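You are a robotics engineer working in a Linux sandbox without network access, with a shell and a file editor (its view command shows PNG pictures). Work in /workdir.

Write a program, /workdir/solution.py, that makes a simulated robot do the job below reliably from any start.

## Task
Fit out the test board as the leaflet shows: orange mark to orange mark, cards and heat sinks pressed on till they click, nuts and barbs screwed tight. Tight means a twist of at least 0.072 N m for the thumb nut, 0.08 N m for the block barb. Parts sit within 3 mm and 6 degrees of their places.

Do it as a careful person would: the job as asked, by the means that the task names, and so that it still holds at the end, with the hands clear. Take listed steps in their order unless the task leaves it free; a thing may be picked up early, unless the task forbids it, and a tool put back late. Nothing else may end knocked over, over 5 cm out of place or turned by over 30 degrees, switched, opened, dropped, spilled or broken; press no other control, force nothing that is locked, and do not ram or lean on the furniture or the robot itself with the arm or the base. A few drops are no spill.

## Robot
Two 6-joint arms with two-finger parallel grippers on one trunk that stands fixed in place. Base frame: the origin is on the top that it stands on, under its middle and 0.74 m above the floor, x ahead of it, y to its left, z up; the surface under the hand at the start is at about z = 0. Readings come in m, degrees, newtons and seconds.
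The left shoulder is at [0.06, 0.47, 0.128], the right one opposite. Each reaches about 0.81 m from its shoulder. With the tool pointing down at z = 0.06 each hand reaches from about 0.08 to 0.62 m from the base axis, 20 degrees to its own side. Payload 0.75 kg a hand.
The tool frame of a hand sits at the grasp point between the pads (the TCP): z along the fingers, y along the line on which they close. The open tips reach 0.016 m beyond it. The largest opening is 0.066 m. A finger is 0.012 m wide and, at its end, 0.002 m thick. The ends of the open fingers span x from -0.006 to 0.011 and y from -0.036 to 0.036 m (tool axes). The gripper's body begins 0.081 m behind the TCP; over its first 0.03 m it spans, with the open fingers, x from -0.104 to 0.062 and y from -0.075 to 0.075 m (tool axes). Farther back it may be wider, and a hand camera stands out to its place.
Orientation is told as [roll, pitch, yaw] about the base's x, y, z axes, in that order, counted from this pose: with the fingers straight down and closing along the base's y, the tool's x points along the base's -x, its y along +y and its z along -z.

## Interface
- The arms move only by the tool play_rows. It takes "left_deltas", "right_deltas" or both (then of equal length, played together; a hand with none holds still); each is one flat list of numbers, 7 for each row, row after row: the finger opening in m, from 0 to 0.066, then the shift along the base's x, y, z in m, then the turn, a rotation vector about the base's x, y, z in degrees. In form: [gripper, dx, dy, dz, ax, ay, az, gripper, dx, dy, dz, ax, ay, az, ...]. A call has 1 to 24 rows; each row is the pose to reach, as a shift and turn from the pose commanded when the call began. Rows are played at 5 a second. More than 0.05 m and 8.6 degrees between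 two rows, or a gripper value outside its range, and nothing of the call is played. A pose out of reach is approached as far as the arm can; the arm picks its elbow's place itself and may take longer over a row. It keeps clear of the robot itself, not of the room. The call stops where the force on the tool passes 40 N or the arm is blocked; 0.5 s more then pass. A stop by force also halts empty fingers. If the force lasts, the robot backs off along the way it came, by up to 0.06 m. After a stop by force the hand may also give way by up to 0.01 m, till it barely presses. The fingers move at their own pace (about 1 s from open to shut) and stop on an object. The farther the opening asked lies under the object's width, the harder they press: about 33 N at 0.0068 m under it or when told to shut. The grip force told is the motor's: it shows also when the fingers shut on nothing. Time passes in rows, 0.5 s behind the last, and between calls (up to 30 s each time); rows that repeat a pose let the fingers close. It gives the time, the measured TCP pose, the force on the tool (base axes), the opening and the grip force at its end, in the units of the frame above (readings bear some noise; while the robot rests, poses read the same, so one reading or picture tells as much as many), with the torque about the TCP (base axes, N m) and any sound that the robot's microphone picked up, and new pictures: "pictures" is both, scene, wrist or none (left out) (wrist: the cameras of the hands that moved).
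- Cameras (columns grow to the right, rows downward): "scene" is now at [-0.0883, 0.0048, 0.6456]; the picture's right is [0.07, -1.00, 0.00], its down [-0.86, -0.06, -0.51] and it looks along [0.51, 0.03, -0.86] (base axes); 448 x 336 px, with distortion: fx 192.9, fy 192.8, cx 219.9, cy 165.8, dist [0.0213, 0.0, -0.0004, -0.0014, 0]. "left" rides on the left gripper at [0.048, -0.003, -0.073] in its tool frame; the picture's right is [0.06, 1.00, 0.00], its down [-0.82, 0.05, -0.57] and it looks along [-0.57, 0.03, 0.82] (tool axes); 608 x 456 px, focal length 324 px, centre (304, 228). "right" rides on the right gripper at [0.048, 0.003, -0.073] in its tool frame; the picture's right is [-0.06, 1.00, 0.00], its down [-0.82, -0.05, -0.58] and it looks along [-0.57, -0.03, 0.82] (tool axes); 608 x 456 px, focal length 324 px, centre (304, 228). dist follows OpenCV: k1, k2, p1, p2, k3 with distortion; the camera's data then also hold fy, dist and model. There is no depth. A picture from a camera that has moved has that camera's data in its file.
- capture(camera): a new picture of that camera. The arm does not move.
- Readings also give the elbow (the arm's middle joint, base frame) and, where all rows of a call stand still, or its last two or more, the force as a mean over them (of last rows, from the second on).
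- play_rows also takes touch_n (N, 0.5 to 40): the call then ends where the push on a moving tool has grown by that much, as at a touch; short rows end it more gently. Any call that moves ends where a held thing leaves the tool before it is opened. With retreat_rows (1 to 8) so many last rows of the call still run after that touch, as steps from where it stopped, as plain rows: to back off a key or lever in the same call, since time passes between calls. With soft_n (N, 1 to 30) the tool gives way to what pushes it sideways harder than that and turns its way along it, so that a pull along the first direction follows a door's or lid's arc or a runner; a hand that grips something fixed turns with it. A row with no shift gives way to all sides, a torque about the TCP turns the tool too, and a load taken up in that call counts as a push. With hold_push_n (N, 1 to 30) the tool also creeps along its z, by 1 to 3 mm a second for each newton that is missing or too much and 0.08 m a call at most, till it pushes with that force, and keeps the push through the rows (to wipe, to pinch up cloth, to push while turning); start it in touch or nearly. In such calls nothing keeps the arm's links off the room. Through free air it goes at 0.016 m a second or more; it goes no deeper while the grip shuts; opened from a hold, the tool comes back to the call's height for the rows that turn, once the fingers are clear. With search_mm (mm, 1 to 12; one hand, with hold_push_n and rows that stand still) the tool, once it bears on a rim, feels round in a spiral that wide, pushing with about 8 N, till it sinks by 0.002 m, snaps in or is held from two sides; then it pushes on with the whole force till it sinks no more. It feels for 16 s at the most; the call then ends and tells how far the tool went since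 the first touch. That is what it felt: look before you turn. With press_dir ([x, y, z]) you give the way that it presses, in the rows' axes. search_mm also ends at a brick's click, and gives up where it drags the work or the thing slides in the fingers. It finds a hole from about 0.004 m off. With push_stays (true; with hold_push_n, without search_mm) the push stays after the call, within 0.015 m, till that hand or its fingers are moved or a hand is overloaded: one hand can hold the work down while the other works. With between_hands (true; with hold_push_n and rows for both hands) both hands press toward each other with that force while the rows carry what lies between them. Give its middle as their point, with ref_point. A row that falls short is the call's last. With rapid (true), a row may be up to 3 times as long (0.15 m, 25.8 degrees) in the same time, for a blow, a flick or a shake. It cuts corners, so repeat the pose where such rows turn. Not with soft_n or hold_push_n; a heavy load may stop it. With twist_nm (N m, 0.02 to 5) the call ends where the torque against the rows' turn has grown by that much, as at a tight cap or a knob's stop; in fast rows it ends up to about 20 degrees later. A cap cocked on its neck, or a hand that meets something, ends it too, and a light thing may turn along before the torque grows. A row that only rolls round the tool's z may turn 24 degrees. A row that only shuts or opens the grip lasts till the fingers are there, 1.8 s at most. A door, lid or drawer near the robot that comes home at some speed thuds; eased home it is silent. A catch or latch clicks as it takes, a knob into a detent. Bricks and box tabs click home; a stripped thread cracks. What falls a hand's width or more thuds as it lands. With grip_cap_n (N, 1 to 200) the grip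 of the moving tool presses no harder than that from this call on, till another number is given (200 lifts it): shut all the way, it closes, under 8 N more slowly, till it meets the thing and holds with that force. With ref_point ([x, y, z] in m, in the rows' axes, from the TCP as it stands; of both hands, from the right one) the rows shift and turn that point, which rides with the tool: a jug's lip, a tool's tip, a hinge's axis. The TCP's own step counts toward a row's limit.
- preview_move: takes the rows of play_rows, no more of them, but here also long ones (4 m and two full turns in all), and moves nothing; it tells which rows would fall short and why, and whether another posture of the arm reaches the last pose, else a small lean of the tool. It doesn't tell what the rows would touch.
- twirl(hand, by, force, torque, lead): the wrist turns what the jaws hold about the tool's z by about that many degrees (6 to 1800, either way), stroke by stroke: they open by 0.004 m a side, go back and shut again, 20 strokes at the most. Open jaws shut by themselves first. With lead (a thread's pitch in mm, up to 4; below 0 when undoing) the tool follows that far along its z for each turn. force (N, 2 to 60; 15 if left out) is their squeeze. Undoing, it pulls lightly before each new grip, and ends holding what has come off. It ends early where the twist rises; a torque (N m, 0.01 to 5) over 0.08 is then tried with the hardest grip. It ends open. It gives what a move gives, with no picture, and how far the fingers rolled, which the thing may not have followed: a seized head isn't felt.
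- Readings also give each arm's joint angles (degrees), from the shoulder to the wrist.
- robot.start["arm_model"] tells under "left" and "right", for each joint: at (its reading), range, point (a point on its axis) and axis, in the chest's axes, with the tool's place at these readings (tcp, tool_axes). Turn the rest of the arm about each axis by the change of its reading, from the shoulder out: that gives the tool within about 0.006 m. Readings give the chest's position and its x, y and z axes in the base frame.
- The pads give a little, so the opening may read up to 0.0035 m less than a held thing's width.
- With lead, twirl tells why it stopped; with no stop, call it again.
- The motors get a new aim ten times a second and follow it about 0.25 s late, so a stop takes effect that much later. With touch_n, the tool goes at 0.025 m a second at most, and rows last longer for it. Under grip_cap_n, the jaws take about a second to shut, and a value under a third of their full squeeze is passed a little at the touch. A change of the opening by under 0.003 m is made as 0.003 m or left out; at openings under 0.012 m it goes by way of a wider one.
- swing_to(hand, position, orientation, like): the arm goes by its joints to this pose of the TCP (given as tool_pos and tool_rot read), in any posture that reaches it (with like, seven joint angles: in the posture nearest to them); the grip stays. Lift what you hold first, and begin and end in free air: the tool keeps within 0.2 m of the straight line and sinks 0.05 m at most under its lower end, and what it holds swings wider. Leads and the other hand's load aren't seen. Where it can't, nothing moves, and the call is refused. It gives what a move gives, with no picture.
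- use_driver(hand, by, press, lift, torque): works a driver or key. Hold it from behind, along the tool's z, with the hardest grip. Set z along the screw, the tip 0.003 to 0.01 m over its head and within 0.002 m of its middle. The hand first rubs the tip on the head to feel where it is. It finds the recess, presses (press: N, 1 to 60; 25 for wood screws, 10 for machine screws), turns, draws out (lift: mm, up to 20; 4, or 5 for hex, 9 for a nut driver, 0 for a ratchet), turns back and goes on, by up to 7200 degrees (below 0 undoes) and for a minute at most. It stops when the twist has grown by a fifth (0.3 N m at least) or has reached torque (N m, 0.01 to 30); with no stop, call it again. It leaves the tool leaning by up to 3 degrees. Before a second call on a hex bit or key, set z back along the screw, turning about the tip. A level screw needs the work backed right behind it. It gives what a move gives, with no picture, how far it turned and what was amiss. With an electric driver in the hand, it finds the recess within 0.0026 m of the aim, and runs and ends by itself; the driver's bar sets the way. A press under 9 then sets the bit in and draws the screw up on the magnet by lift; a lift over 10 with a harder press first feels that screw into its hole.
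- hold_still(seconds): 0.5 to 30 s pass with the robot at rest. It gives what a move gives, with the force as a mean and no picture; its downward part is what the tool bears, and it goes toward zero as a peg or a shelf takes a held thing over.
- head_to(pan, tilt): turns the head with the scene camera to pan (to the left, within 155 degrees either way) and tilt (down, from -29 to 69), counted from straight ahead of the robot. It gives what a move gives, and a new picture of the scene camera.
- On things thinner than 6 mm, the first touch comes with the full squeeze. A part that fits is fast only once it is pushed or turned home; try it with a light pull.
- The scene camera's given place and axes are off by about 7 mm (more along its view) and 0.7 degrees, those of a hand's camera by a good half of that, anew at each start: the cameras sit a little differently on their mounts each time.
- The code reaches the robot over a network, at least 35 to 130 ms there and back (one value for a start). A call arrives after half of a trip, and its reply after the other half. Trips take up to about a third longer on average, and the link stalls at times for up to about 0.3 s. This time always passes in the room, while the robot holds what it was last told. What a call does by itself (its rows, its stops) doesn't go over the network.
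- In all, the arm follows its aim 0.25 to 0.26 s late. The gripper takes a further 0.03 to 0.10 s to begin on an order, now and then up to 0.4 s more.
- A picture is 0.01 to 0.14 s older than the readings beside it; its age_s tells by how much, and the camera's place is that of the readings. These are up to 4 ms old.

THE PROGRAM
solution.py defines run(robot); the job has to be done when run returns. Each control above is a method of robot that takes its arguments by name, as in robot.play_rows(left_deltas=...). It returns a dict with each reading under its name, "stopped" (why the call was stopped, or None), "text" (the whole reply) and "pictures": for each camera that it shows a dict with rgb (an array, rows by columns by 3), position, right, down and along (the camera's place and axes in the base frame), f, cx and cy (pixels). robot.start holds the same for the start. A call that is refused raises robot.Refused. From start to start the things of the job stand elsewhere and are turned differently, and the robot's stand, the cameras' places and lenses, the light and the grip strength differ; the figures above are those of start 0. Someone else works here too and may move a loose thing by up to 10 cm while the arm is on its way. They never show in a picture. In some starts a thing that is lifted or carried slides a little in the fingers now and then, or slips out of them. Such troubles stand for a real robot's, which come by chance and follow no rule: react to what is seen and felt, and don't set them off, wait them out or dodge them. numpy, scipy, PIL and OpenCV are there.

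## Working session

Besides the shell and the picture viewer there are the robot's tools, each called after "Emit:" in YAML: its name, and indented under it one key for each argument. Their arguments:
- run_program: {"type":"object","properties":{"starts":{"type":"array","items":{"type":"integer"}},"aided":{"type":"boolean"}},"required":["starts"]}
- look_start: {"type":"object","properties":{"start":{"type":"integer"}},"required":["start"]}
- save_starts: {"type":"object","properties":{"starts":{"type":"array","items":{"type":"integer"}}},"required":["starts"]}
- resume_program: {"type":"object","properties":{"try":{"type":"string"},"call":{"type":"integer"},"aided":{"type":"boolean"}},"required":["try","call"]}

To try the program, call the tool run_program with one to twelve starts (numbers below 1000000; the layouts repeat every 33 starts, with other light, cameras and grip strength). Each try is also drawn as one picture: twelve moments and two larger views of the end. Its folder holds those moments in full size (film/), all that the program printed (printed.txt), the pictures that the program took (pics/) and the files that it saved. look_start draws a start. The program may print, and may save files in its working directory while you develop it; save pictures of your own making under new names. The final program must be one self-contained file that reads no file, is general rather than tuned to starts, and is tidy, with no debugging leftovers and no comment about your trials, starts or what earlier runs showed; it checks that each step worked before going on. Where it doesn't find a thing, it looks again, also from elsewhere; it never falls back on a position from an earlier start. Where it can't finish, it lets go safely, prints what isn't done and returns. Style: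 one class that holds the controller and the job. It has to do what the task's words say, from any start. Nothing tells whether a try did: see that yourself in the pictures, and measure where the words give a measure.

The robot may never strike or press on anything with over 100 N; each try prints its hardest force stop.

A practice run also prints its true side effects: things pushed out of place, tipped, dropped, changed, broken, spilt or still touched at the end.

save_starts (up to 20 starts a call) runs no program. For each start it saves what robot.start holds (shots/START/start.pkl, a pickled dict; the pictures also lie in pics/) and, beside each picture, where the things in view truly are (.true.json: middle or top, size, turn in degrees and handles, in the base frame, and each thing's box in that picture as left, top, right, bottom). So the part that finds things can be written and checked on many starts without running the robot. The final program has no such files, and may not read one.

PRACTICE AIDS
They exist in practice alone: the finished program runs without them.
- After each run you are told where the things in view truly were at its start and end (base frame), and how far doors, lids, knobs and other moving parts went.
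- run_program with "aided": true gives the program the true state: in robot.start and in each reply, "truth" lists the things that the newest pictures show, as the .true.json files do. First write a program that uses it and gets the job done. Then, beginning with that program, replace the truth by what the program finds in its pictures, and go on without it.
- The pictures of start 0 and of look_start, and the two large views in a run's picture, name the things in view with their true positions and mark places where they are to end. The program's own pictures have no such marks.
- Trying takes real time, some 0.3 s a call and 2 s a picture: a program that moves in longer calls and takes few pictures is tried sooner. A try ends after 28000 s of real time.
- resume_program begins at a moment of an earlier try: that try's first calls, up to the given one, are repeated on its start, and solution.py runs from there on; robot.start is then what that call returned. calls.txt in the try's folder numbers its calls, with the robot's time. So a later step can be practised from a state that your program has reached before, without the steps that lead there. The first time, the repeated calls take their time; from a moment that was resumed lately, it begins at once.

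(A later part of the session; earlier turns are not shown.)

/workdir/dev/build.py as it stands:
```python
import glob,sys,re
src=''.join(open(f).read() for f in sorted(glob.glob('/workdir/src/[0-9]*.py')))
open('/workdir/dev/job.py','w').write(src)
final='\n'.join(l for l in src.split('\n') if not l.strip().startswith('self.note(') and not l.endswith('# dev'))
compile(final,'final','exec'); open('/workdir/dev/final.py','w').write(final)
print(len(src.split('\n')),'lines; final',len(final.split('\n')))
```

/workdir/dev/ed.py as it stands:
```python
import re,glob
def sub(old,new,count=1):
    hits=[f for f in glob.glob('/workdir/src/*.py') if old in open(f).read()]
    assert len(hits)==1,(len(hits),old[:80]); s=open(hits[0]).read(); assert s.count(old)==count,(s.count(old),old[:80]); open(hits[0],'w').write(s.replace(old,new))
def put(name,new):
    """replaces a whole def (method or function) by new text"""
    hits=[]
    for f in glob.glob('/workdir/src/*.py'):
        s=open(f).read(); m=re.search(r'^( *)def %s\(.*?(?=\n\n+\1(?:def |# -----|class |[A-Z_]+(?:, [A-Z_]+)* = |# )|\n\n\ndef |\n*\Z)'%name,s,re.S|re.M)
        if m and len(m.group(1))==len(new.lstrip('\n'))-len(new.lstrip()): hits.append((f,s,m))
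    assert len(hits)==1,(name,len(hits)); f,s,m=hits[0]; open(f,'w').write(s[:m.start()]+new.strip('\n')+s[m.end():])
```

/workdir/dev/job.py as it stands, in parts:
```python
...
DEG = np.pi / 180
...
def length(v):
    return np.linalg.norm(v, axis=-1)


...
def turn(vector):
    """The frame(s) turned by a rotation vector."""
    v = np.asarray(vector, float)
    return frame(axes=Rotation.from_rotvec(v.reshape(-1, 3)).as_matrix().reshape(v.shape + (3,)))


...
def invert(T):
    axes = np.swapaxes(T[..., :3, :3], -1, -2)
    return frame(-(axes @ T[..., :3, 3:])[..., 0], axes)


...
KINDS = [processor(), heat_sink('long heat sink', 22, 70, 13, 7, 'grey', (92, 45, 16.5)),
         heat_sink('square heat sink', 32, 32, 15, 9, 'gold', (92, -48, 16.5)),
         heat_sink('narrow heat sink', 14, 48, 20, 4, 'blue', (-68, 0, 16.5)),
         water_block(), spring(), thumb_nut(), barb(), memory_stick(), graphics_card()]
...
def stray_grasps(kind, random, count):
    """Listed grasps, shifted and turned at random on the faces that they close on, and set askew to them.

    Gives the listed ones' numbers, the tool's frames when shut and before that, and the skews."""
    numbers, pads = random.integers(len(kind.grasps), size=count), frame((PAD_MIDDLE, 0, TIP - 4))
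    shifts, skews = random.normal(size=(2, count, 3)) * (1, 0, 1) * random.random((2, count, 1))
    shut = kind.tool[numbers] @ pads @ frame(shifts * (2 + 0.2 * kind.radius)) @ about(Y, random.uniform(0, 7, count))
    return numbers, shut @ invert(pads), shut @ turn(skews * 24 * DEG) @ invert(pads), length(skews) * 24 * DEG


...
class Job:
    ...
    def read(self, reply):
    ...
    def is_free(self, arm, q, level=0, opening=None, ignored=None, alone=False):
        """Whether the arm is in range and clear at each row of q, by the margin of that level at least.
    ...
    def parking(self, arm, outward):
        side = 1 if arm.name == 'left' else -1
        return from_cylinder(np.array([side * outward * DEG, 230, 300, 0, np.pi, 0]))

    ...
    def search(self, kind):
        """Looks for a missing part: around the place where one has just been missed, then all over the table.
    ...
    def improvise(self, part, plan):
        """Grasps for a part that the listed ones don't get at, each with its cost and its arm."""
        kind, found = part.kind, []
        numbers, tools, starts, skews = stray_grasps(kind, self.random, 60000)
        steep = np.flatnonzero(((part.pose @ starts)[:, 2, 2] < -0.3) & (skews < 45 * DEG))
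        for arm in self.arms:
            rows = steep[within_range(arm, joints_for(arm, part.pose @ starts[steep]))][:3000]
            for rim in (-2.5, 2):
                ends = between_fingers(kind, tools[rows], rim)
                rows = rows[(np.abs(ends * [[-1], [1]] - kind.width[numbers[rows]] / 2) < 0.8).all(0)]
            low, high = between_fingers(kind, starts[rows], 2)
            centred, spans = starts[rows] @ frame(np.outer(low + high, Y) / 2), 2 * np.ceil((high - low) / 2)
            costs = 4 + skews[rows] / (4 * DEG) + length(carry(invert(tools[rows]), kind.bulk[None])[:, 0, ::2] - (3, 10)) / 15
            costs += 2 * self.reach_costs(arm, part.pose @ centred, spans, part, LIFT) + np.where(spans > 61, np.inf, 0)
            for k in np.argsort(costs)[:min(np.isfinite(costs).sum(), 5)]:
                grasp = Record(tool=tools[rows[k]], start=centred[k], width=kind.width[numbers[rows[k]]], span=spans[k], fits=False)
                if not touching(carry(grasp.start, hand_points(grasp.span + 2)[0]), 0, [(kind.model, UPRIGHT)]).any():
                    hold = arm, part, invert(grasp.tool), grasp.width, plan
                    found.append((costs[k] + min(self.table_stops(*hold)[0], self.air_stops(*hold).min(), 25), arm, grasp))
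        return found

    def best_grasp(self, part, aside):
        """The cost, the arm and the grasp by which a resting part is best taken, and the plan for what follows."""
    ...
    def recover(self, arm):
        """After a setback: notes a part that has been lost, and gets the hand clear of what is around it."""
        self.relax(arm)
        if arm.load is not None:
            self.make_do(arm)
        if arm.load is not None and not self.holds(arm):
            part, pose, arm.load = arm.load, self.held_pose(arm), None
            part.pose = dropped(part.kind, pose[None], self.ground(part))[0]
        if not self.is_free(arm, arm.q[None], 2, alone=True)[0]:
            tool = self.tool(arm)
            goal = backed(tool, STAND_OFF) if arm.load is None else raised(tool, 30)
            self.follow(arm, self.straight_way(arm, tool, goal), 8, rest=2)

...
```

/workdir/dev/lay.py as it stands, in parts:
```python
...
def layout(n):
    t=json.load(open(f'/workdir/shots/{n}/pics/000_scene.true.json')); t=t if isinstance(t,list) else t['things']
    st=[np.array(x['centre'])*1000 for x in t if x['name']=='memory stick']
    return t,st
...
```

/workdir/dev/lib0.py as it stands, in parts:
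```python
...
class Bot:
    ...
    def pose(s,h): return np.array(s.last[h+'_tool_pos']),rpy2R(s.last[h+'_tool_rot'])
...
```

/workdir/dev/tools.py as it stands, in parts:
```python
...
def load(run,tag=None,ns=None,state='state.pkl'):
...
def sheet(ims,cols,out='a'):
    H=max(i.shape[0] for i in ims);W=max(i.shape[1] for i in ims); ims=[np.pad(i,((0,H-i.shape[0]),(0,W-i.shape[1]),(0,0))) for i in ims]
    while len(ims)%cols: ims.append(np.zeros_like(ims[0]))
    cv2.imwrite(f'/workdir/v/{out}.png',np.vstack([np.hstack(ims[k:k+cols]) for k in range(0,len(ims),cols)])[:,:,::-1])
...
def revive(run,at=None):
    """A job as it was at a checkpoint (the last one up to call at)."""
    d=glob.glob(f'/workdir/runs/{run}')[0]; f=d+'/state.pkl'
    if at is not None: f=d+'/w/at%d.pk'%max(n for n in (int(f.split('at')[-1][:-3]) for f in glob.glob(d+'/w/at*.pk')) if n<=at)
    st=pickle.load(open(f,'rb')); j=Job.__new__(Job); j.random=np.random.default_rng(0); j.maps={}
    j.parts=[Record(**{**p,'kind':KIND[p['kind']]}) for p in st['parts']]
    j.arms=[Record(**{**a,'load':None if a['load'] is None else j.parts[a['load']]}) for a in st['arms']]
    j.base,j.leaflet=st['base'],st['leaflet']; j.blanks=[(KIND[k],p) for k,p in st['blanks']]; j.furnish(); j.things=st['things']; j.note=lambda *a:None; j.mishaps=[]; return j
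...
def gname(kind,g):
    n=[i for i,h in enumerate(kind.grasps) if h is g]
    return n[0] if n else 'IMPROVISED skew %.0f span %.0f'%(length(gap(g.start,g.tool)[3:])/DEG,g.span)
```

```bash
cd /workdir; cat > /tmp/p2.py <<'EOF'
import re,glob
for d in sorted(glob.glob('/workdir/runs/0[23]*_*')):
    try: L=open(d+'/out.txt').read().split('\n')
    except Exception: continue
    for i,l in enumerate(L):
        if 'IMPROVISED' in l:
            ex=[x for x in L[max(0,i-3):i] if 'examined' in x]
            res=[]
            for x in L[i+1:i+14]:
                if 'closed' in x: res.append('cl'+x.split()[2])
                if ' grip ' in x: res.append('grip'+re.search(r'\] (\d\.\d+)',x).group(1)); break
                if x.startswith('Setback'): res.append(x[9:50]); break
            print(d[-11:],re.search(r'\] (\S+) (left|right)',ex[-1]).group(1) if ex else '',l.strip()[5:].replace('IMPROVISED ',''),res)
EOF
python3 /tmp/p2.py | cut -c1-170
```

```text
028_start35 10.56 square heat sink left skew 19 span 40 lean 44 w 32 fits False ['cl1.30', 'grip0.41']
028_start35 24.34 narrow heat sink left skew 0 span 22 lean 35 w 20 fits False ['the fingers do not get around the narrow ']
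028_start35 12.89 narrow heat sink left skew 0 span 22 lean 21 w 20 fits False ['cl-1.00', 'grip0.68']
028_start35 8.84 block barb left skew 1 span 20 lean 41 w 19.6 fits False ['cl-1.20', 'grip0.48']
028_start36 9.20 long heat sink left skew 8 span 24 lean 24 w 22 fits False ['cl-0.70', 'grip0.46']
028_start36 22.23 narrow heat sink left skew 0 span 22 lean 30 w 20 fits False ['cl-1.20', 'grip0.60']
028_start36 13.19 narrow heat sink left skew 1 span 22 lean 27 w 20 fits False ['cl-1.20', 'grip0.76']
028_start36 8.37 narrow heat sink left skew 0 span 50 lean 36 w 48 fits False ['cl-1.20', 'grip0.50']
028_start38 14.16 narrow heat sink left skew 0 span 50 lean 26 w 48 fits False ['no clear way for the left arm.']
028_start38 10.70 long heat sink right skew 17 span 28 lean 51 w 22 fits False ['cl-0.90', 'grip0.67']
028_start38 14.29 narrow heat sink left skew 3 span 22 lean 40 w 20 fits False ['cl-1.30', 'grip0.78']
028_start41 18.30 narrow heat sink left skew 1 span 50 lean 37 w 48 fits False ['the fingers do not get around the narrow ']
028_start41 8.00 mounting spring left skew 1 span 12 lean 15 w 12 fits False ['cl-1.00', 'grip0.48']
028_start41 7.92 thumb nut left skew 0 span 18 lean 42 w 17.6 fits False ['cl-0.80', 'grip0.67']
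028_start46 9.02 square heat sink left skew 3 span 44 lean 35 w 32 fits False ['cl-1.00', 'grip0.57']
028_start46 24.40 narrow heat sink left skew 1 span 22 lean 18 w 20 fits False ['cl-1.20', 'grip0.66']
028_start46 24.35 narrow heat sink left skew 0 span 22 lean 27 w 20 fits False ['cl-1.20', 'grip0.65']
028_start46 28.57 narrow heat sink left skew 0 span 22 lean 15 w 20 fits False ['cl-1.20', 'grip0.64']
028_start46 12.39 narrow heat sink left skew 0 span 22 lean 31 w 20 fits False ['cl-1.20', 'grip0.67']
028_start47 16.65 graphics card left skew 1 span 52 lean 34 w 50.0 fits False ['cl-0.40', 'grip0.62']
028_start47 7.28 block barb right skew 2 span 20 lean 40 w 19.6 fits False ['cl-1.20', 'grip0.43']
028_start53 17.16 graphics card left skew 7 span 54 lean 25 w 50.0 fits False ['cl1.30', 'stopped in row 8 (left hand): the held th']
028_start53 16.51 graphics card left skew 2 span 52 lean 29 w 50.0 fits False ['cl-0.20', 'grip0.83']
028_start53 8.17 long heat sink left skew 7 span 26 lean 30 w 22 fits False ['cl-1.10', 'grip0.54']
028_start56 13.18 narrow heat sink left skew 1 span 50 lean 32 w 48 fits False ['cl-1.10', 'grip0.73']
028_start56 12.40 thumb nut right skew 1 span 18 lean 36 w 16.0 fits False ['cl-0.40', 'grip0.44']
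028_start62 12.46 block barb right skew 0 span 20 lean 34 w 19.6 fits False ['cl-1.10', 'grip0.44']
028_start62 9.79 block barb left skew 18 span 22 lean 53 w 19.6 fits False ['cl-2.00', 'the block barb has slipped out.']
028_start62 24.51 block barb left skew 0 span 30 lean 26 w 29.0 fits False ['cl-1.60', 'grip0.42']
028_start62 24.42 block barb left skew 0 span 30 lean 30 w 29.0 fits False ['cl-1.60', 'grip0.43']
030_start75 17.26 narrow heat sink left skew 11 span 24 lean 18 w 20 fits False ['cl-0.80', 'grip0.69']
030_start76 13.56 narrow heat sink left skew 1 span 50 lean 26 w 48 fits False ['cl-1.00', 'grip0.81']
031_start69 9.91 long heat sink left skew 6 span 24 lean 23 w 22 fits False ['cl-0.90', 'grip0.46']
031_start69 13.77 narrow heat sink left skew 0 span 22 lean 30 w 20 fits False ['cl-1.30', 'grip0.72']
031_start69 16.38 block barb left skew 0 span 30 lean 37 w 29.0 fits False ['cl-1.60', 'grip0.43']
031_start69 13.76 block barb left skew 1 span 30 lean 24 w 29.0 fits False ['cl-1.60', 'grip0.45']
031_start83 11.85 narrow heat sink left skew 1 span 50 lean 25 w 48 fits False ['cl-1.20', 'grip0.77']
031_start84 8.02 square heat sink left skew 1 span 34 lean 40 w 32 fits False ['cl-1.20', 'grip0.51']
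031_start86 17.02 graphics card left skew 2 span 52 lean 31 w 50.0 fits False ['cl-0.40', 'grip0.87']
031_start86 8.85 long heat sink left skew 5 span 24 lean 30 w 22 fits False ['cl-1.30', 'grip0.55']
031_start86 14.97 block barb right skew 0 span 20 lean 36 w 19.6 fits False ['cl-1.50', 'grip0.38']
031_start86 9.42 block barb left skew 0 span 20 lean 35 w 19.6 fits False ['cl-1.50', 'grip0.47']
031_start88 14.37 narrow heat sink left skew 0 span 22 lean 29 w 20 fits False ['cl-1.10', 'grip0.71']
031_start88 16.61 graphics card right skew 14 span 52 lean 24 w 50.0 fits False ['cl-50.00', 'the fingers missed the graphics card.']
031_start88 16.50 graphics card left skew 10 span 52 lean 31 w 50.0 fits False ['cl0.20', 'grip0.46']
031_start88 12.10 graphics card right skew 0 span 52 lean 34 w 50.0 fits False ['cl-0.40', 'grip0.62']
031_start90 15.63 block barb left skew 7 span 20 lean 36 w 19.6 fits False ['cl-1.40', 'grip0.52']
031_start90 23.81 graphics card left skew 36 span 42 lean 46 w 50.0 fits False ['cl-37.00', 'the graphics card has slipped out.']
031_start90 25.58 graphics card left skew 36 span 38 lean 43 w 50.0 fits False ['cl-32.70', 'the graphics card has slipped out.']
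031_start92 12.94 block barb right skew 1 span 20 lean 24 w 19.6 fits False ['cl-1.10', 'grip0.43']
031_start93 15.86 narrow heat sink left skew 2 span 56 lean 22 w 48 fits False ['the narrow heat sink is not where it was.']
031_start93 13.47 narrow heat sink left skew 1 span 22 lean 44 w 20 fits False ['cl-1.10', 'grip0.65']
031_start93 15.55 memory stick left skew 18 span 38 lean 5 w 36.0 fits False ['cl-29.90', 'grip0.12']
031_start93 18.49 memory stick right skew 15 span 40 lean 26 w 36.0 fits False ['the fingers do not get around the memory ']
031_start94 9.03 narrow heat sink left skew 0 span 60 lean 45 w 48 fits False ['cl-1.20', 'grip0.71']
031_start94 22.17 block barb right skew 0 span 30 lean 25 w 29.0 fits False ['cl-1.40', 'grip0.42']
031_start96 15.73 block barb right skew 5 span 30 lean 35 w 29.0 fits False ['cl-1.60', 'grip0.47']
031_start96 9.30 block barb right skew 1 span 20 lean 31 w 19.6 fits False ['cl-1.40', 'grip0.42']
031_start96 18.54 graphics card left skew 9 span 52 lean 20 w 50.0 fits False ['cl-0.50', 'grip0.83']
```

```bash
cd /workdir/dev; ls; head -3 e*.py | grep -E '^(==>|""")' | paste - - | cut -c1-150; ls ../shots | tr '\n' ' '; ./py -c "
from tools import *
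for at in (200,1452):
    j=revive('031_start90',at); print([p.pose[:3,3].round() for p in j.parts if p.kind is KINDS[9]], j.base[:3,3], [a.shoulder[:3,3].round() for a in j.arms])
"
```

```text
__pycache__
b1.py
bmap1.py
bmap2.py
bmap3.py
bmap4.py
bmap5.py
build.py
cal1.py
cal2.py
cmp12.py
d1.py
d2.py
d3.py
d4.py
d5.py
d6.py
d7.py
e1.py
e10.py
e11.py
e12.py
e13.py
e14.py
e15.py
e16.py
e17.py
e18.py
e2.py
e3.py
e4.py
e5.py
e6.py
e7.py
e8.py
e9.py
ed.py
ex.py
final.py
fit_block_barb.pkl
fit_graphics_card.pkl
fit_long_heat_sink.pkl
fit_mounting_spring.pkl
fit_narrow_heat_sink.pkl
fit_processor.pkl
fit_square_heat_sink.pkl
fit_thumb_nut.pkl
fit_water_block.pkl
g1.py
g2.py
g3.py
g4.py
g5.py
g6.py
hit.py
job.py
kin.py
lag1.py
lag10.py
lag11.py
lag2.py
lag3.py
lag4.py
lag5.py
lag6.py
lag7.py
lag8.py
lag9.py
lay.py
lg.sh
lib0.py
lint.py
m1.py
m10.py
m11.py
m12.py
m13.py
m14.py
m15.py
m2.py
m3.py
m4.py
m5.py
m6.py
m7.py
m8.py
m9.py
mv.py
p1.py
p2.py
places.pkl
pm.py
py
q1.py
s1.py
s2.py
s3.py
s4.py
s5.py
s6.py
self.pkl
sheet.py
st1.py
t1.py
t2.py
tools.py
x_base.py
x_fit1.py
x_ins.py
x_self.py
x_self2.py
==> e1.py <==	==> e10.py <==
==> e11.py <==	==> e12.py <==
"""benchmark of locate on small parts: real and false candidates"""	==> e13.py <==
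==> e14.py <==	==> e15.py <==
==> e16.py <==	"""benchmark of locate on logged examine events of large parts, in parallel"""
==> e17.py <==	"""benchmark of grip_in, replayed in chains"""
==> e18.py <==	"""locate on logged memory events, with pictures"""
==> e2.py <==	"""benchmark of locate on logged examine events"""
==> e3.py <==	==> e4.py <==
"""benchmark of identify on the views of start_up"""	==> e5.py <==
"""margin of the likeness at true poses in close views"""	==> e6.py <==
"""benchmark of locate on logged close views: true small parts and false places"""	==> e7.py <==
==> e8.py <==	==> e9.py <==
==> ed.py <==	==> ex.py <==
0 1 10 11 12 13 14 15 16 17 18 19 2 20 21 22 23 24 25 26 27 28 29 3 30 31 32 33 34 4 5 6 7 8 9 [array([-259.,  205.,   10.])] [-259.58  -75.53    0.  ] [array([-200.,  394.,  128.]), array([-200., -546.,  128.])]
[array([-259.,  205.,   10.])] [-259.58  -75.53    0.  ] [array([-200.,  394.,  128.]), array([-200., -546.,  128.])]
```

```bash
cd /workdir/dev; cat lay.py; cat q1.py | head -40
```

```text
from tools import *
import json
def layout(n):
    t=json.load(open(f'/workdir/shots/{n}/pics/000_scene.true.json')); t=t if isinstance(t,list) else t['things']
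    st=[np.array(x['centre'])*1000 for x in t if x['name']=='memory stick']
    return t,st
def pose_of(t,shift):
    k=KIND[t['name']]; c=np.array(t['centre'])*1000+shift; yaw=t['yaw']*DEG
    if k.name=='processor': return frame(c)@about(Z,yaw+np.pi/2)
    if k.folds: return frame(c)@about(Z,yaw+np.pi/2)@(ON_SIDE if t['tilt']>60 else UPRIGHT)
    return frame(c)@about(Z,yaw+np.pi/2)@(about(X,np.pi/2)@about(Z,np.pi/2) if t['tilt']>60 else UPRIGHT)
def job_for(n):
    t,st=layout(n); j=revive('027_start2',200); 
    dx=st[0][0]+8; dy=max(s[1] for s in st)-283; base=frame((-dx,-dy,0))
    for a in j.arms: a.errors=np.zeros(23); a.shoulder=base@frame(SHOULDERS[a.name]); a.q=j.parking(a,25)
    j.base=base; j.furnish(); sh=base[:3,3]
    j.parts=[Record(kind=KIND[x['name']],pose=pose_of(x,sh),seat=None,failures=0) for x in t if x['name'] in KIND and x['name'] not in('graphics card','memory stick')]
    for p in j.parts:
        p.pose=dropped(p.kind,levelled(p.kind,p.pose)[1][None],j.ground(p))[0]
    return j
if __name__=='__main__':
  for n in range(33):
    j=job_for(n); out=[]
    for p in j.parts:
        c,a,g,_=j.best_grasp(p,False)
        if c>=(6 if p.pose[2,2]>0.9 else 9): out.append('%s%s %s %.1f %s'%(p.kind.name.split()[0 if 'sink' in p.kind.name else -1],'' if p.pose[2,2]>.9 else '(lying)',(invert(j.base)@p.pose)[:2,3].round().astype(int),c,'*' if isinstance(gname(p.kind,g),str) else ''))
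    print(n,j.base[:2,3].round(),'; '.join(out),flush=True)
from tools import *
ims=[]
for run in ('027_start20','027_start14'):
    L=open(f'/workdir/runs/{run}/out.txt').read().split('\n'); n=[int(l.split()[0]) for l in L if 'examined' in l and 'graphics' in l][0]
    V,st=load(run,ns=range(n-6,n+1)); j=revive(run,n+60); p=[p for p in j.parts if p.kind.name=='graphics card'][0]
    for v in V[-2:]: ims.append(crop(v,[(p.kind.model,p.pose)],p.pose[:3,3],95,520))
sheet(ims,2)
```

View /workdir/runs/031_start90/film.png

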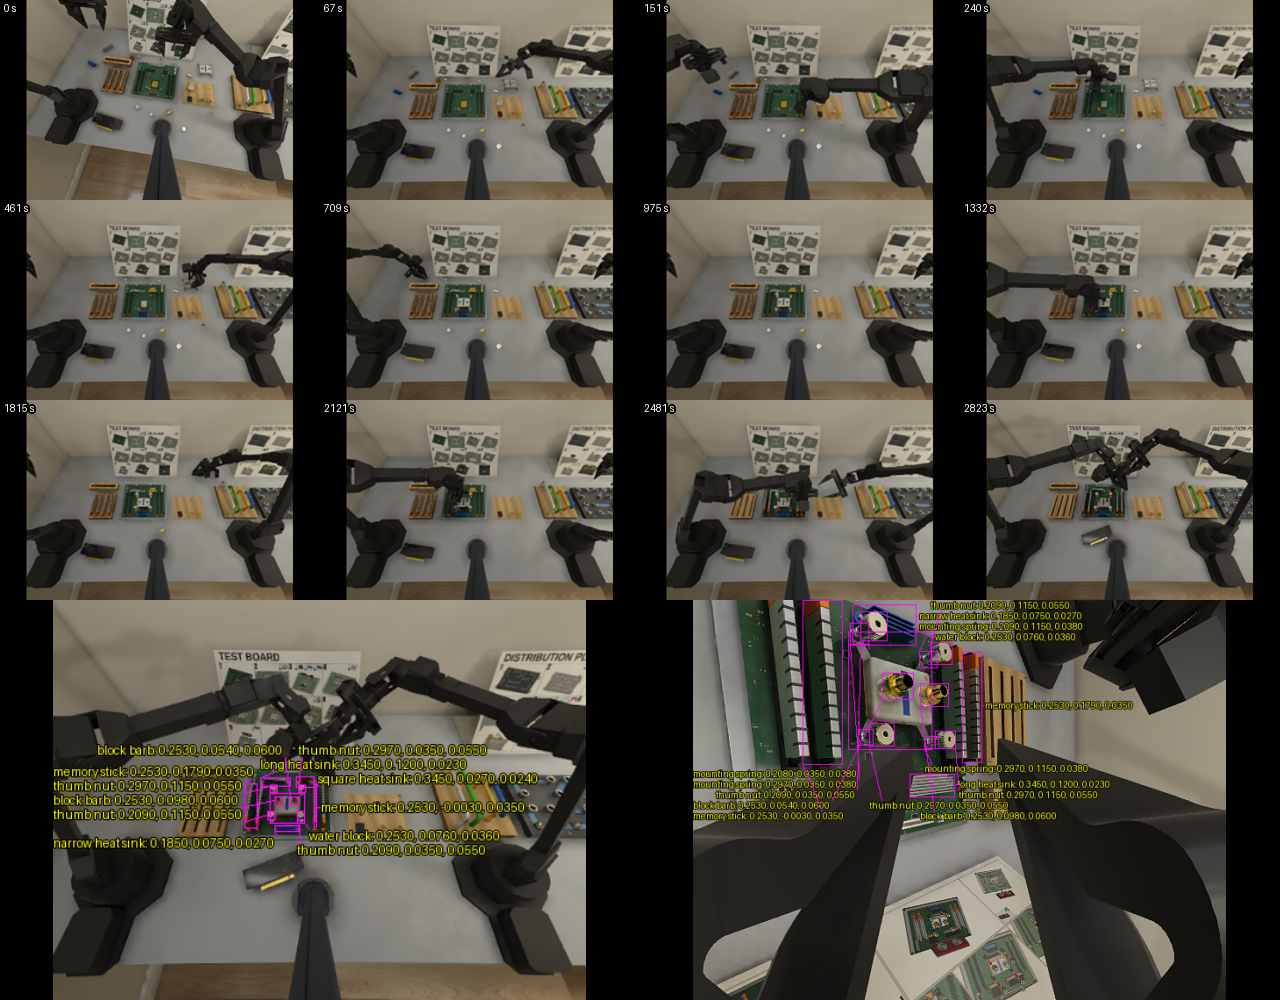

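```bash
cd /workdir/dev; ./py -c "
from tools import *
V,st=load('031_start90',ns=range(1525,1590))
for v in V: print(v.n,v.arm.name,round(v.width,2),v.load and (v.load[0],v.load[1].width))
sheet([cv2.resize(v.rgb,None,fx=0.6,fy=0.6) for v in V[:8]],4)
print([(m[0],m[1],m[8]) for m in st.moves if 1535<m[0]<1552])
"; grep -n -A3 -B1 "left the tool" ../runs/0[23]*/out.txt | grep -v "^--" | cut -c1-170 | head -60
```

```text
1527 left 43.0 None
1539 left 2.2 ('graphics card', 18.3)
1549 left 0.0 ('graphics card', 3.2)
1550 right 66.0 None
1554 left 0.0 ('graphics card', 3.2)
1555 right 66.0 None
1558 right 28.0 None
[(1536, 'left', True), (1537, 'left', True), (1538, 'left', True), (1540, 'left', True), (1541, 'right', True), (1542, 'left', False), (1544, 'left', True), (1546, 'right', True), (1547, 'left', True), (1548, 'right', True), (1551, 'right', True)]
../runs/022_start0/out.txt-120- 553 regrip [1.4 3.8 19.5 | 0.5 1.7 0.0]  
../runs/022_start0/out.txt:121:     561 play_rows stopped in row 3 (right hand): the held thing left the tool; the commanded pose is now the measured one | stopped: stopp
../runs/022_start0/out.txt-122- 561 tighten True 7.91 [ 0.  -0.1  0. ] [ 1.3  1.6 -2. ] 0.00  
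../runs/022_start0/out.txt-123- 571 verified [-0.2 -0.3 0.3 | -1.1 2.8 0.0] 0.59 proud 0.29 thumb nut at [ 43.8 -40.3  55. ] up [0.01 0.05 1.  ] true [ 44. -40.  55.] yaw
../runs/022_start0/out.txt-124-LEFT [('long heat sink', 1), ('square heat sink', 1), ('narrow heat sink', 1), ('mounting spring', 3), ('thumb nut', 3), ('block barb', 2),
../runs/024_start12/out.txt-9-  15 closed -1.00 32.70  
../runs/024_start12/out.txt:10:     16 play_rows stopped in row 8 (left hand): the held thing left the tool; the commanded pose is now the measured one | stopped: stopped
../runs/024_start12/out.txt:11:Trying again: stopped in row 8 (left hand): the held thing left the tool; the commanded pose is now the measured one.
../runs/024_start12/out.txt-12-  24 examined 0.54 [0.0 0.0 0.0 | 0.0 0.0 0.0] 0.21 left 0 memory stick at [ -6.6 253.8  21.5] up [ 0.01 -0.07  1.  ] true [ -8. 283.  22.]
../runs/024_start12/out.txt-13-     take memory stick left 0 lean 4 w 6.8 fits True
../runs/024_start12/out.txt-14-  27 stand-off [0.1 -0.1 0.6 | -0.0 -0.8 -0.2] 0.54  
../runs/026_start1/out.txt-138-Setback: swing_to was refused (it found no way there; nothing moved).
../runs/026_start1/out.txt:139:     213 play_rows stopped in row 6 (right hand): the held thing left the tool; the commanded pose is now the measured one | stopped: stopp
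../runs/026_start1/out.txt:140:Setback: stopped in row 6 (right hand): the held thing left the tool; the commanded pose is now the measured one.
../runs/026_start1/out.txt-141- 222 not found block barb at [  51.3 -100.6   36.9] up [0.12 0.08 0.99] true [  75. -169.   10.] yaw -125.0 tilt 90 0.34 0.37 0.27
../runs/026_start1/out.txt-142-Setback: the block barb is not where it was.
../runs/026_start1/out.txt-143-     search block barb [  51. -101.   37.]
../runs/027_start20/out.txt-39-saved w/at209.pk 209 calls 523 s real 80.0 s cpu, t None
../runs/027_start20/out.txt:40:     210 play_rows stopped in row 5 (right hand): the held thing left the tool; the commanded pose is now the measured one | stopped: stopp
../runs/027_start20/out.txt:41:Setback: stopped in row 5 (right hand): the held thing left the tool; the commanded pose is now the measured one.
../runs/027_start20/out.txt-42- 219 not found processor at [ -19.3 -135.4   14.7] up [0.11 0.12 0.99] true [ -34. -175.    6.] yaw -23.0 tilt 0 0.47
../runs/027_start20/out.txt-43-Setback: the processor is not where it was.
../runs/027_start20/out.txt-44-     search processor [ -19. -135.   15.]
../runs/027_start23/out.txt-11- 114 closed -0.10 19.10  
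../runs/027_start23/out.txt:12:     115 play_rows stopped in row 6 (left hand): the held thing left the tool; the commanded pose is now the measured one | stopped: stoppe
../runs/027_start23/out.txt:13:Setback: stopped in row 6 (left hand): the held thing left the tool; the commanded pose is now the measured one.
../runs/027_start23/out.txt-14- 124 examined 0.75 [0.0 0.0 0.0 | 0.0 0.0 0.0] 0.40 left 1 processor at [ -11.3 -254.2   10.4] up [ 0.19 -0.01  0.98] true [ -11. -254.   1
../runs/027_start23/out.txt-15-     take processor left 1 lean 11 w 32.2 fits True
../runs/027_start23/out.txt-16- 127 stand-off [1.0 -1.2 0.4 | 0.3 0.2 -0.2] 0.83  
../runs/027_start23/out.txt-165-saved w/at410.pk 410 calls 803 s real 49.7 s cpu, t None
../runs/027_start23/out.txt:166:     411 play_rows stopped in row 8 (left hand): the held thing left the tool; the commanded pose is now the measured one | stopped: stopp
../runs/027_start23/out.txt:167:Setback: stopped in row 8 (left hand): the held thing left the tool; the commanded pose is now the measured one.
../runs/027_start23/out.txt-168- 420 not found water block at [ -28.4 -168.6   24.6] up [-0.03  0.04  1.  ] true [ -99. -258.   17.] yaw -120.0 tilt 4 0.32
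../runs/027_start23/out.txt-169-Setback: the water block is not where it was.
../runs/027_start23/out.txt-170-     search water block [ -28. -169.   25.]
../runs/027_start23/out.txt-320- 696 closed -1.30 32.60  
../runs/027_start23/out.txt:321:     697 play_rows stopped in row 8 (left hand): the held thing left the tool; the commanded pose is now the measured one | stopped: stopp
../runs/027_start23/out.txt:322:Setback: stopped in row 8 (left hand): the held thing left the tool; the commanded pose is now the measured one.
../runs/027_start23/out.txt-323- 706 not found thumb nut at [ 188.  -114.2    8. ] up [0. 0. 1.] true [ 144. -209.    8.] yaw -101.0 tilt 0 0.37 0.38 0.11
../runs/027_start23/out.txt-324-Setback: the thumb nut is not where it was.
../runs/027_start23/out.txt-325-     search thumb nut [ 188. -114.    8.]
../runs/028_start53/out.txt-12- 122 closed 1.30 33.30  
../runs/028_start53/out.txt:13:     123 play_rows stopped in row 8 (left hand): the held thing left the tool; the commanded pose is now the measured one | stopped: stoppe
../runs/028_start53/out.txt:14:Setback: stopped in row 8 (left hand): the held thing left the tool; the commanded pose is now the measured one.
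../runs/028_start53/out.txt-15- 132 examined 0.56 [0.0 0.0 0.0 | 0.0 0.0 0.0] 16.51 left graphics card at [ 33.1 139.1  15.7] up [ 0.86 -0.    0.5 ]  0.84
../runs/028_start53/out.txt-16-     take graphics card left IMPROVISED skew 2 span 52 lean 29 w 50.0 fits False
../runs/028_start53/out.txt-17- 135 stand-off [0.1 -0.5 0.1 | -0.8 0.1 0.1] 0.68  
../runs/031_start88/out.txt-785-     hand over from left
../runs/031_start88/out.txt:786:     1626 play_rows stopped in row 6 (left hand): the held thing left the tool; the commanded pose is now the measured one | stopped: stop
../runs/031_start88/out.txt:787:Setback: stopped in row 6 (left hand): the held thing left the tool; the commanded pose is now the measured one.
../runs/031_start88/out.txt-788-1635 not found graphics card at [114.2 -29.1  36.6] up [ 0.92 -0.11  0.36]  0.43
../runs/031_start88/out.txt-789-Setback: the graphics card is not where it was.
../runs/031_start88/out.txt-790-     search graphics card [114.24 -29.09  36.57]
../runs/031_start90/out.txt-709-     hand over from left
../runs/031_start90/out.txt:710:     1542 play_rows stopped in row 10 (left hand): the held thing left the tool; the commanded pose is now the measured one | stopped: sto
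../runs/031_start90/out.txt:711:Setback: stopped in row 10 (left hand): the held thing left the tool; the commanded pose is now the measured one.
../runs/031_start90/out.txt-712-     hand over from left
../runs/031_start90/out.txt-713-1550   other [-2.7 8.3 1.2 | -12.6 3.3 9.1] 0.38 0.12 0.18 0.11  
../runs/031_start90/out.txt-714-1550 grip [-3.4 8.6 0.8 | -12.0 3.7 10.0] 0.18 [-3.2 8.6 2.1 | -12.0 4.1 9.9] True  
../runs/031_start92/out.txt-20-saved w/at145.pk 145 calls 949 s real 76.8 s cpu, t None
```

View /workdir/v/a.png

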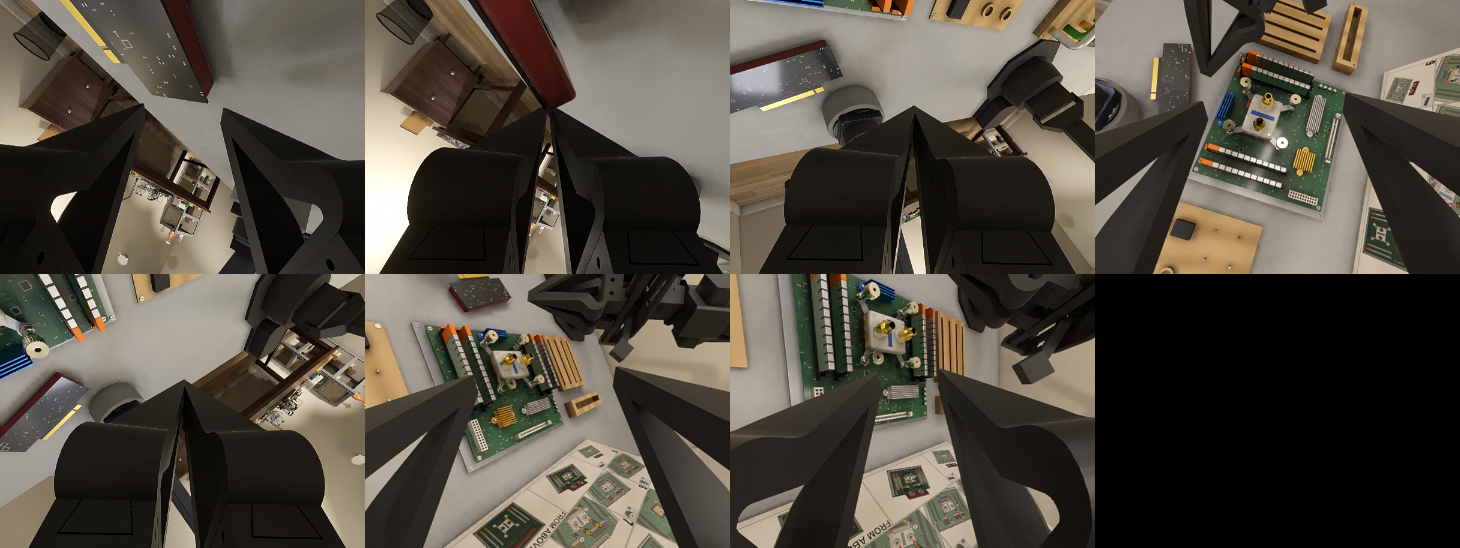

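```bash
cd /workdir/dev; cat > /tmp/y.py <<'EOF'
from lay import *
import re
done={}
for d in sorted(glob.glob('/workdir/runs/0[23]*_*')):
    if os.path.exists(d+'/out.txt'):
        for l in open(d+'/out.txt'):
            if 'examined' in l and 'graphics' in l:
                done.setdefault(int(d.split('start')[1])%33,[]).append(d.split('/')[-1][:3]+':'+re.search(r'\] (\S+) (left|right)',l).group(1)); break
for n in range(33):
    t,st=layout(n); dx=st[0][0]+8; dy=max(s[1] for s in st)-283
    c=[x for x in t if x['name']=='graphics card']
    print(n,(round(dx),round(dy)),[(np.round(np.array(x['centre'])*1000-(dx,dy,0)),x['yaw'],x['tilt']) for x in c],done.get(n))
EOF
./py /tmp/y.py
```

```text
0 (303, 25) [] ['026:11.03']
1 (303, 25) [] None
2 (303, 125) [] ['027:10.68', '028:10.46']
3 (253, 25) [] ['028:10.34', '031:10.36']
4 (303, 25) [(array([124., 260.,  36.]), -90.0, 4)] ['022:0.03', '024:0.03', '026:0.03']
5 (303, -25) [] ['027:5.33', '028:5.34']
6 (303, 25) [] None
7 (253, 25) [] None
8 (253, 75) [] ['028:0.01']
9 (253, -25) [] ['030:0.35']
10 (303, 75) [] ['030:6.80']
11 (303, 25) [(array([196., 219.,   8.]), 68.0, 90)] None
12 (303, 25) [] ['022:6.12', '026:5.73']
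13 (303, 25) [] ['028:9.02']
14 (303, 25) [] ['027:inf', '028:16.65']
15 (303, 25) [] None
16 (303, 25) [] None
17 (303, 25) [] ['031:5.67']
18 (303, 75) [] ['031:0.02']
19 (303, 25) [] None
20 (303, 25) [] ['022:inf', '027:inf', '028:17.16', '031:17.02']
21 (303, 25) [] ['031:0.33']
22 (303, 75) [] ['031:6.07']
23 (303, 225) [(array([245., 303.,   8.]), -126.0, 90)] ['027:10.32', '028:10.11']
24 (253, 75) [] ['031:inf']
25 (303, 125) [] None
26 (303, 225) [(array([124., 260.,  36.]), -90.0, 4)] ['031:0.00']
27 (253, -25) [] None
28 (253, -25) [] ['031:5.10']
29 (253, 75) [] None
30 (253, -25) [] ['031:18.54']
31 (253, -25) [] None
32 (303, 25) [] None
```

```bash
cd /workdir/dev; ./py -c "
from tools import *
ims=[]
for n in (1,6,7,11,15,16,19,25,27,29,31,32):
    im=cv2.imread(f'/workdir/shots/{n}/pics/000_scene.png')[:,:,::-1][40:300]; im=np.uint8(255*(im/255.)**0.75); im=cv2.resize(im,None,fx=1.15,fy=1.15,interpolation=cv2.INTER_CUBIC); cv2.putText(im,str(n),(4,20),0,0.7,(255,255,0),2); ims.append(im)
sheet(ims,3)"
```

```text
(no output)
```

View /workdir/v/a.png

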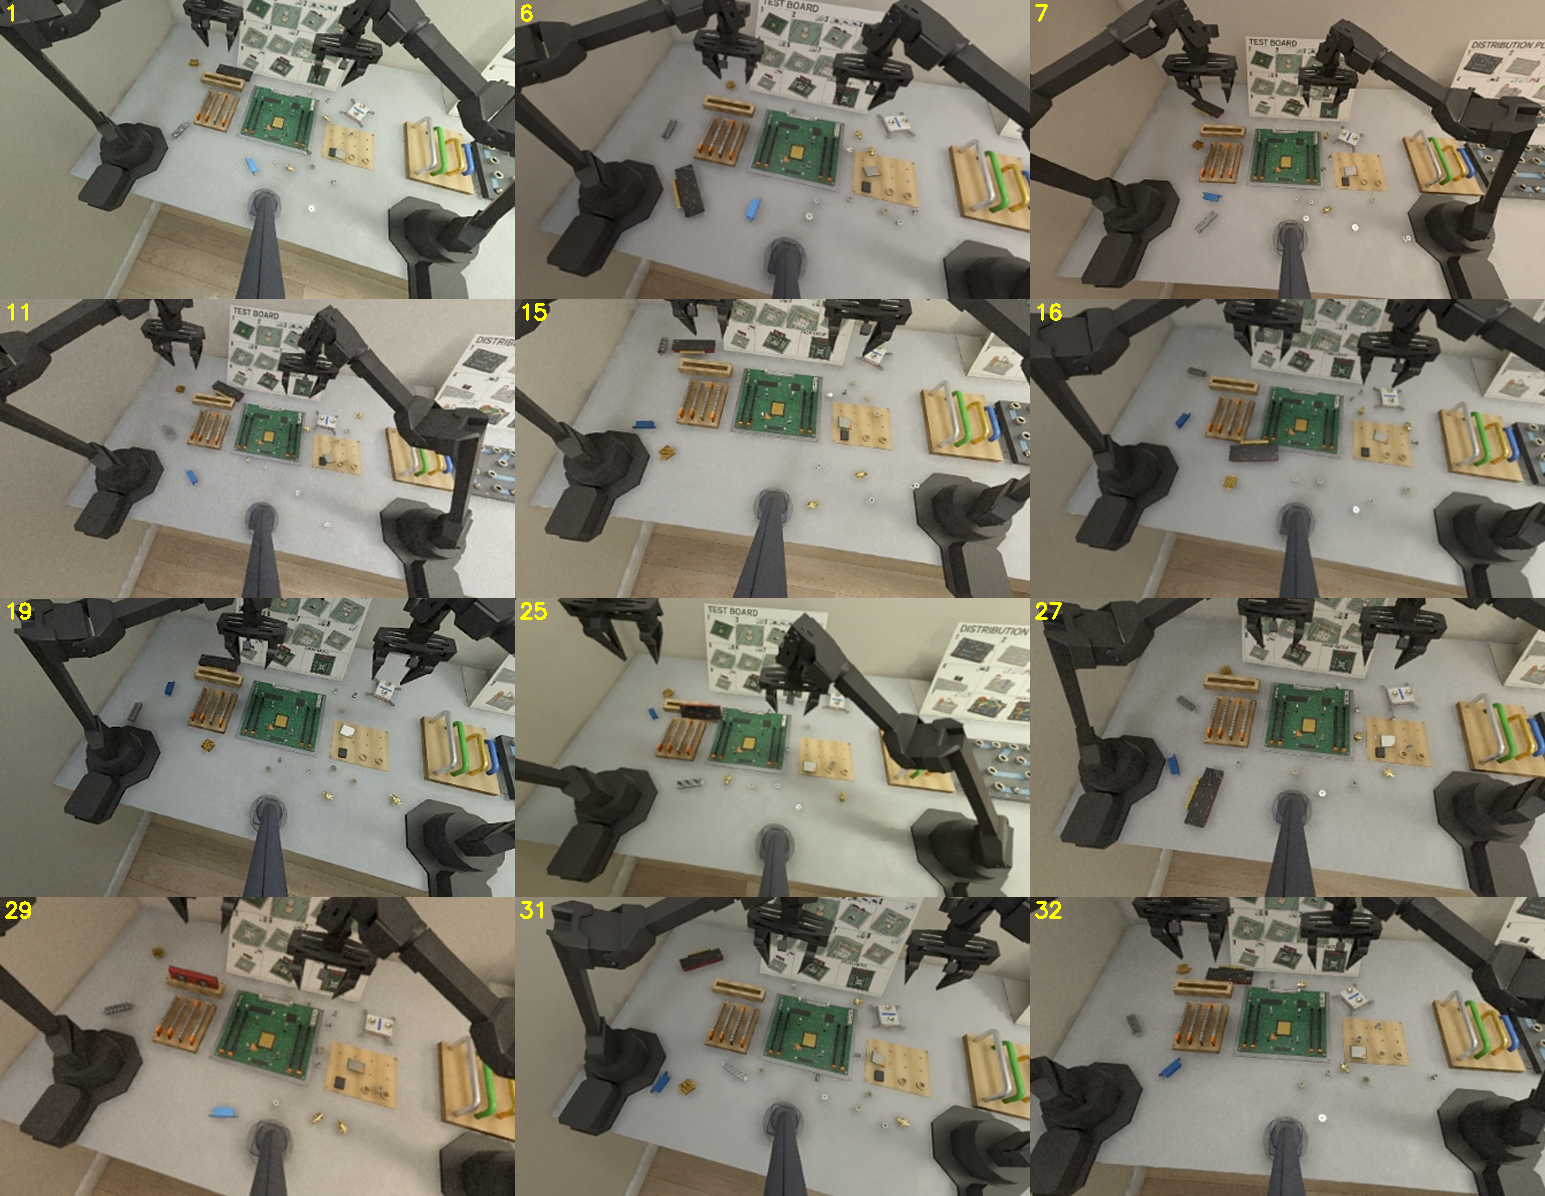

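```bash
cd /workdir/dev; cat > /tmp/x.py <<'EOF'
from ed import *
sub("        if not self.is_free(arm, arm.q[None], 2, alone=True)[0]:\n            tool","        if not self.is_free(arm, arm.q[None], 2, alone=arm.load is not None)[0]:\n            tool")
sub("(skews < 45 * DEG))","(skews < 22 * DEG))")
sub("costs = 4 + skews[rows] / (4 * DEG) + length(","costs = 4 + np.sinh(skews[rows] / (7 * DEG)) + length(")
sub("return numbers, shut @ invert(pads), shut @ turn(skews * 24 * DEG) @ invert(pads), length(skews) * 24 * DEG",
    "return numbers, shut @ invert(pads), shut @ turn(skews * 18 * DEG) @ invert(pads), length(skews) * 18 * DEG")
EOF
PYTHONPATH=. python3 /tmp/x.py && python3 build.py; cat > /tmp/y.py <<'EOF'
from tools import *
import multiprocessing as mp
S={}
for d in sorted(glob.glob('/workdir/runs/0[23]*_*')):
    f=sorted(int(f.split('at')[-1][:-3]) for f in glob.glob(d+'/w/at*.pk'))
    if f and f[0]>60 and int(os.path.basename(d)[:3])>=22: S[int(d.split('start')[1])%33]=(os.path.basename(d),f[0])
def one(n):
    j=revive(*S[n]); P=[p for p in j.parts if p.kind is KINDS[9]]
    if not P: return n,S[n],'no card'
    for a in j.arms: a.q=j.parking(a,25)
    j.parts=P; c,a,g,_=j.best_grasp(P[0],False)
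    return n,S[n][0],P[0].pose[:3,3].round(),P[0].pose[2,:3].round(2),'%.1f'%c,a.name,gname(P[0].kind,g)
if __name__=='__main__':
    with mp.Pool(2) as P:
        for r in P.imap(one,sorted(S)): print(*r,flush=True)
EOF
time ./py /tmp/y.py
```

```text
2647 lines; final 2624
0 022_start0 [196. 237.   9.] [ 1. -0.  0.] 11.3 left 48
1 ('022_start1', 100) no card
2 028_start35 [  1. 342.   9.] [ 1.   -0.01 -0.  ] 10.3 left 64
3 031_start69 [181. 133.  17.] [ 0.99 -0.01  0.15] 6.0 left 50
4 022_start4 [124. 260.  36.] [ 0.05 -0.02  1.  ] 0.2 left 1
5 028_start38 [ 33. 430.   9.] [ 1.    0.01 -0.03] 5.3 left 65
6 027_start6 [-193.  276.    9.] [ 1.    0.   -0.03] 6.9 left 53
7 022_start7 [248. 362.   9.] [ 1.   -0.   -0.04] 5.4 left 65
8 028_start41 [123. 260.  37.] [ 0.03 -0.02  1.  ] 0.0 left 0
9 030_start75 [123. 261.  35.] [0.   0.03 1.  ] 0.3 left 6
10 030_start76 [-255.  219.    9.] [ 1.   -0.01 -0.02] 6.8 left 66
11 027_start11 [196. 219.   8.] [ 1.    0.   -0.01] 9.0 left 50
12 022_start12 [241. 321.   9.] [ 1.   -0.01  0.  ] 6.0 left 62
13 028_start46 [-124.   92.   11.] [ 0.99 -0.    0.11] 7.0 left 53
14 028_start47 [120. 141.  16.] [ 0.81 -0.01  0.58] 11.8 left IMPROVISED skew 1 span 52
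15 028_start48 [216. 327.   9.] [1.   0.   0.04] 5.7 left 65
17 031_start83 [171. 415.   9.] [ 1. -0.  0.] 5.7 left 65
18 031_start84 [122. 260.  36.] [-0.    0.03  1.  ] 0.0 left 0
20 031_start86 [ 32. 139.  16.] [0.86 0.01 0.51] 14.1 left IMPROVISED skew 1 span 52
21 031_start87 [123. 260.  37.] [ 0.01 -0.03  1.  ] 0.3 left 6
22 031_start88 [192. 322.   8.] [ 1. -0.  0.] 6.1 left 65
23 028_start56 [246. 303.   9.] [ 1.   -0.01 -0.04] 10.4 left 64
24 031_start90 [-259.  205.   10.] [ 1.   -0.01 -0.  ] inf left 0
26 031_start92 [123. 260.  35.] [ 0.02 -0.01  1.  ] 0.0 left 1
27 031_start93 [-240.  261.    8.] [1.   0.03 0.  ] 10.7 left IMPROVISED skew 0 span 52
28 031_start94 [ 33. 436.   9.] [ 1.   -0.01 -0.01] 5.1 left 64
29 028_start62 [123. 261.  37.] [ 0.02 -0.02  1.  ] 0.0 left 0
30 031_start96 [-123.  196.   10.] [ 1.   -0.01  0.05] 12.6 left IMPROVISED skew 8 span 52
real	0m32.998s
user	1m0.068s
sys	0m2.695s
```

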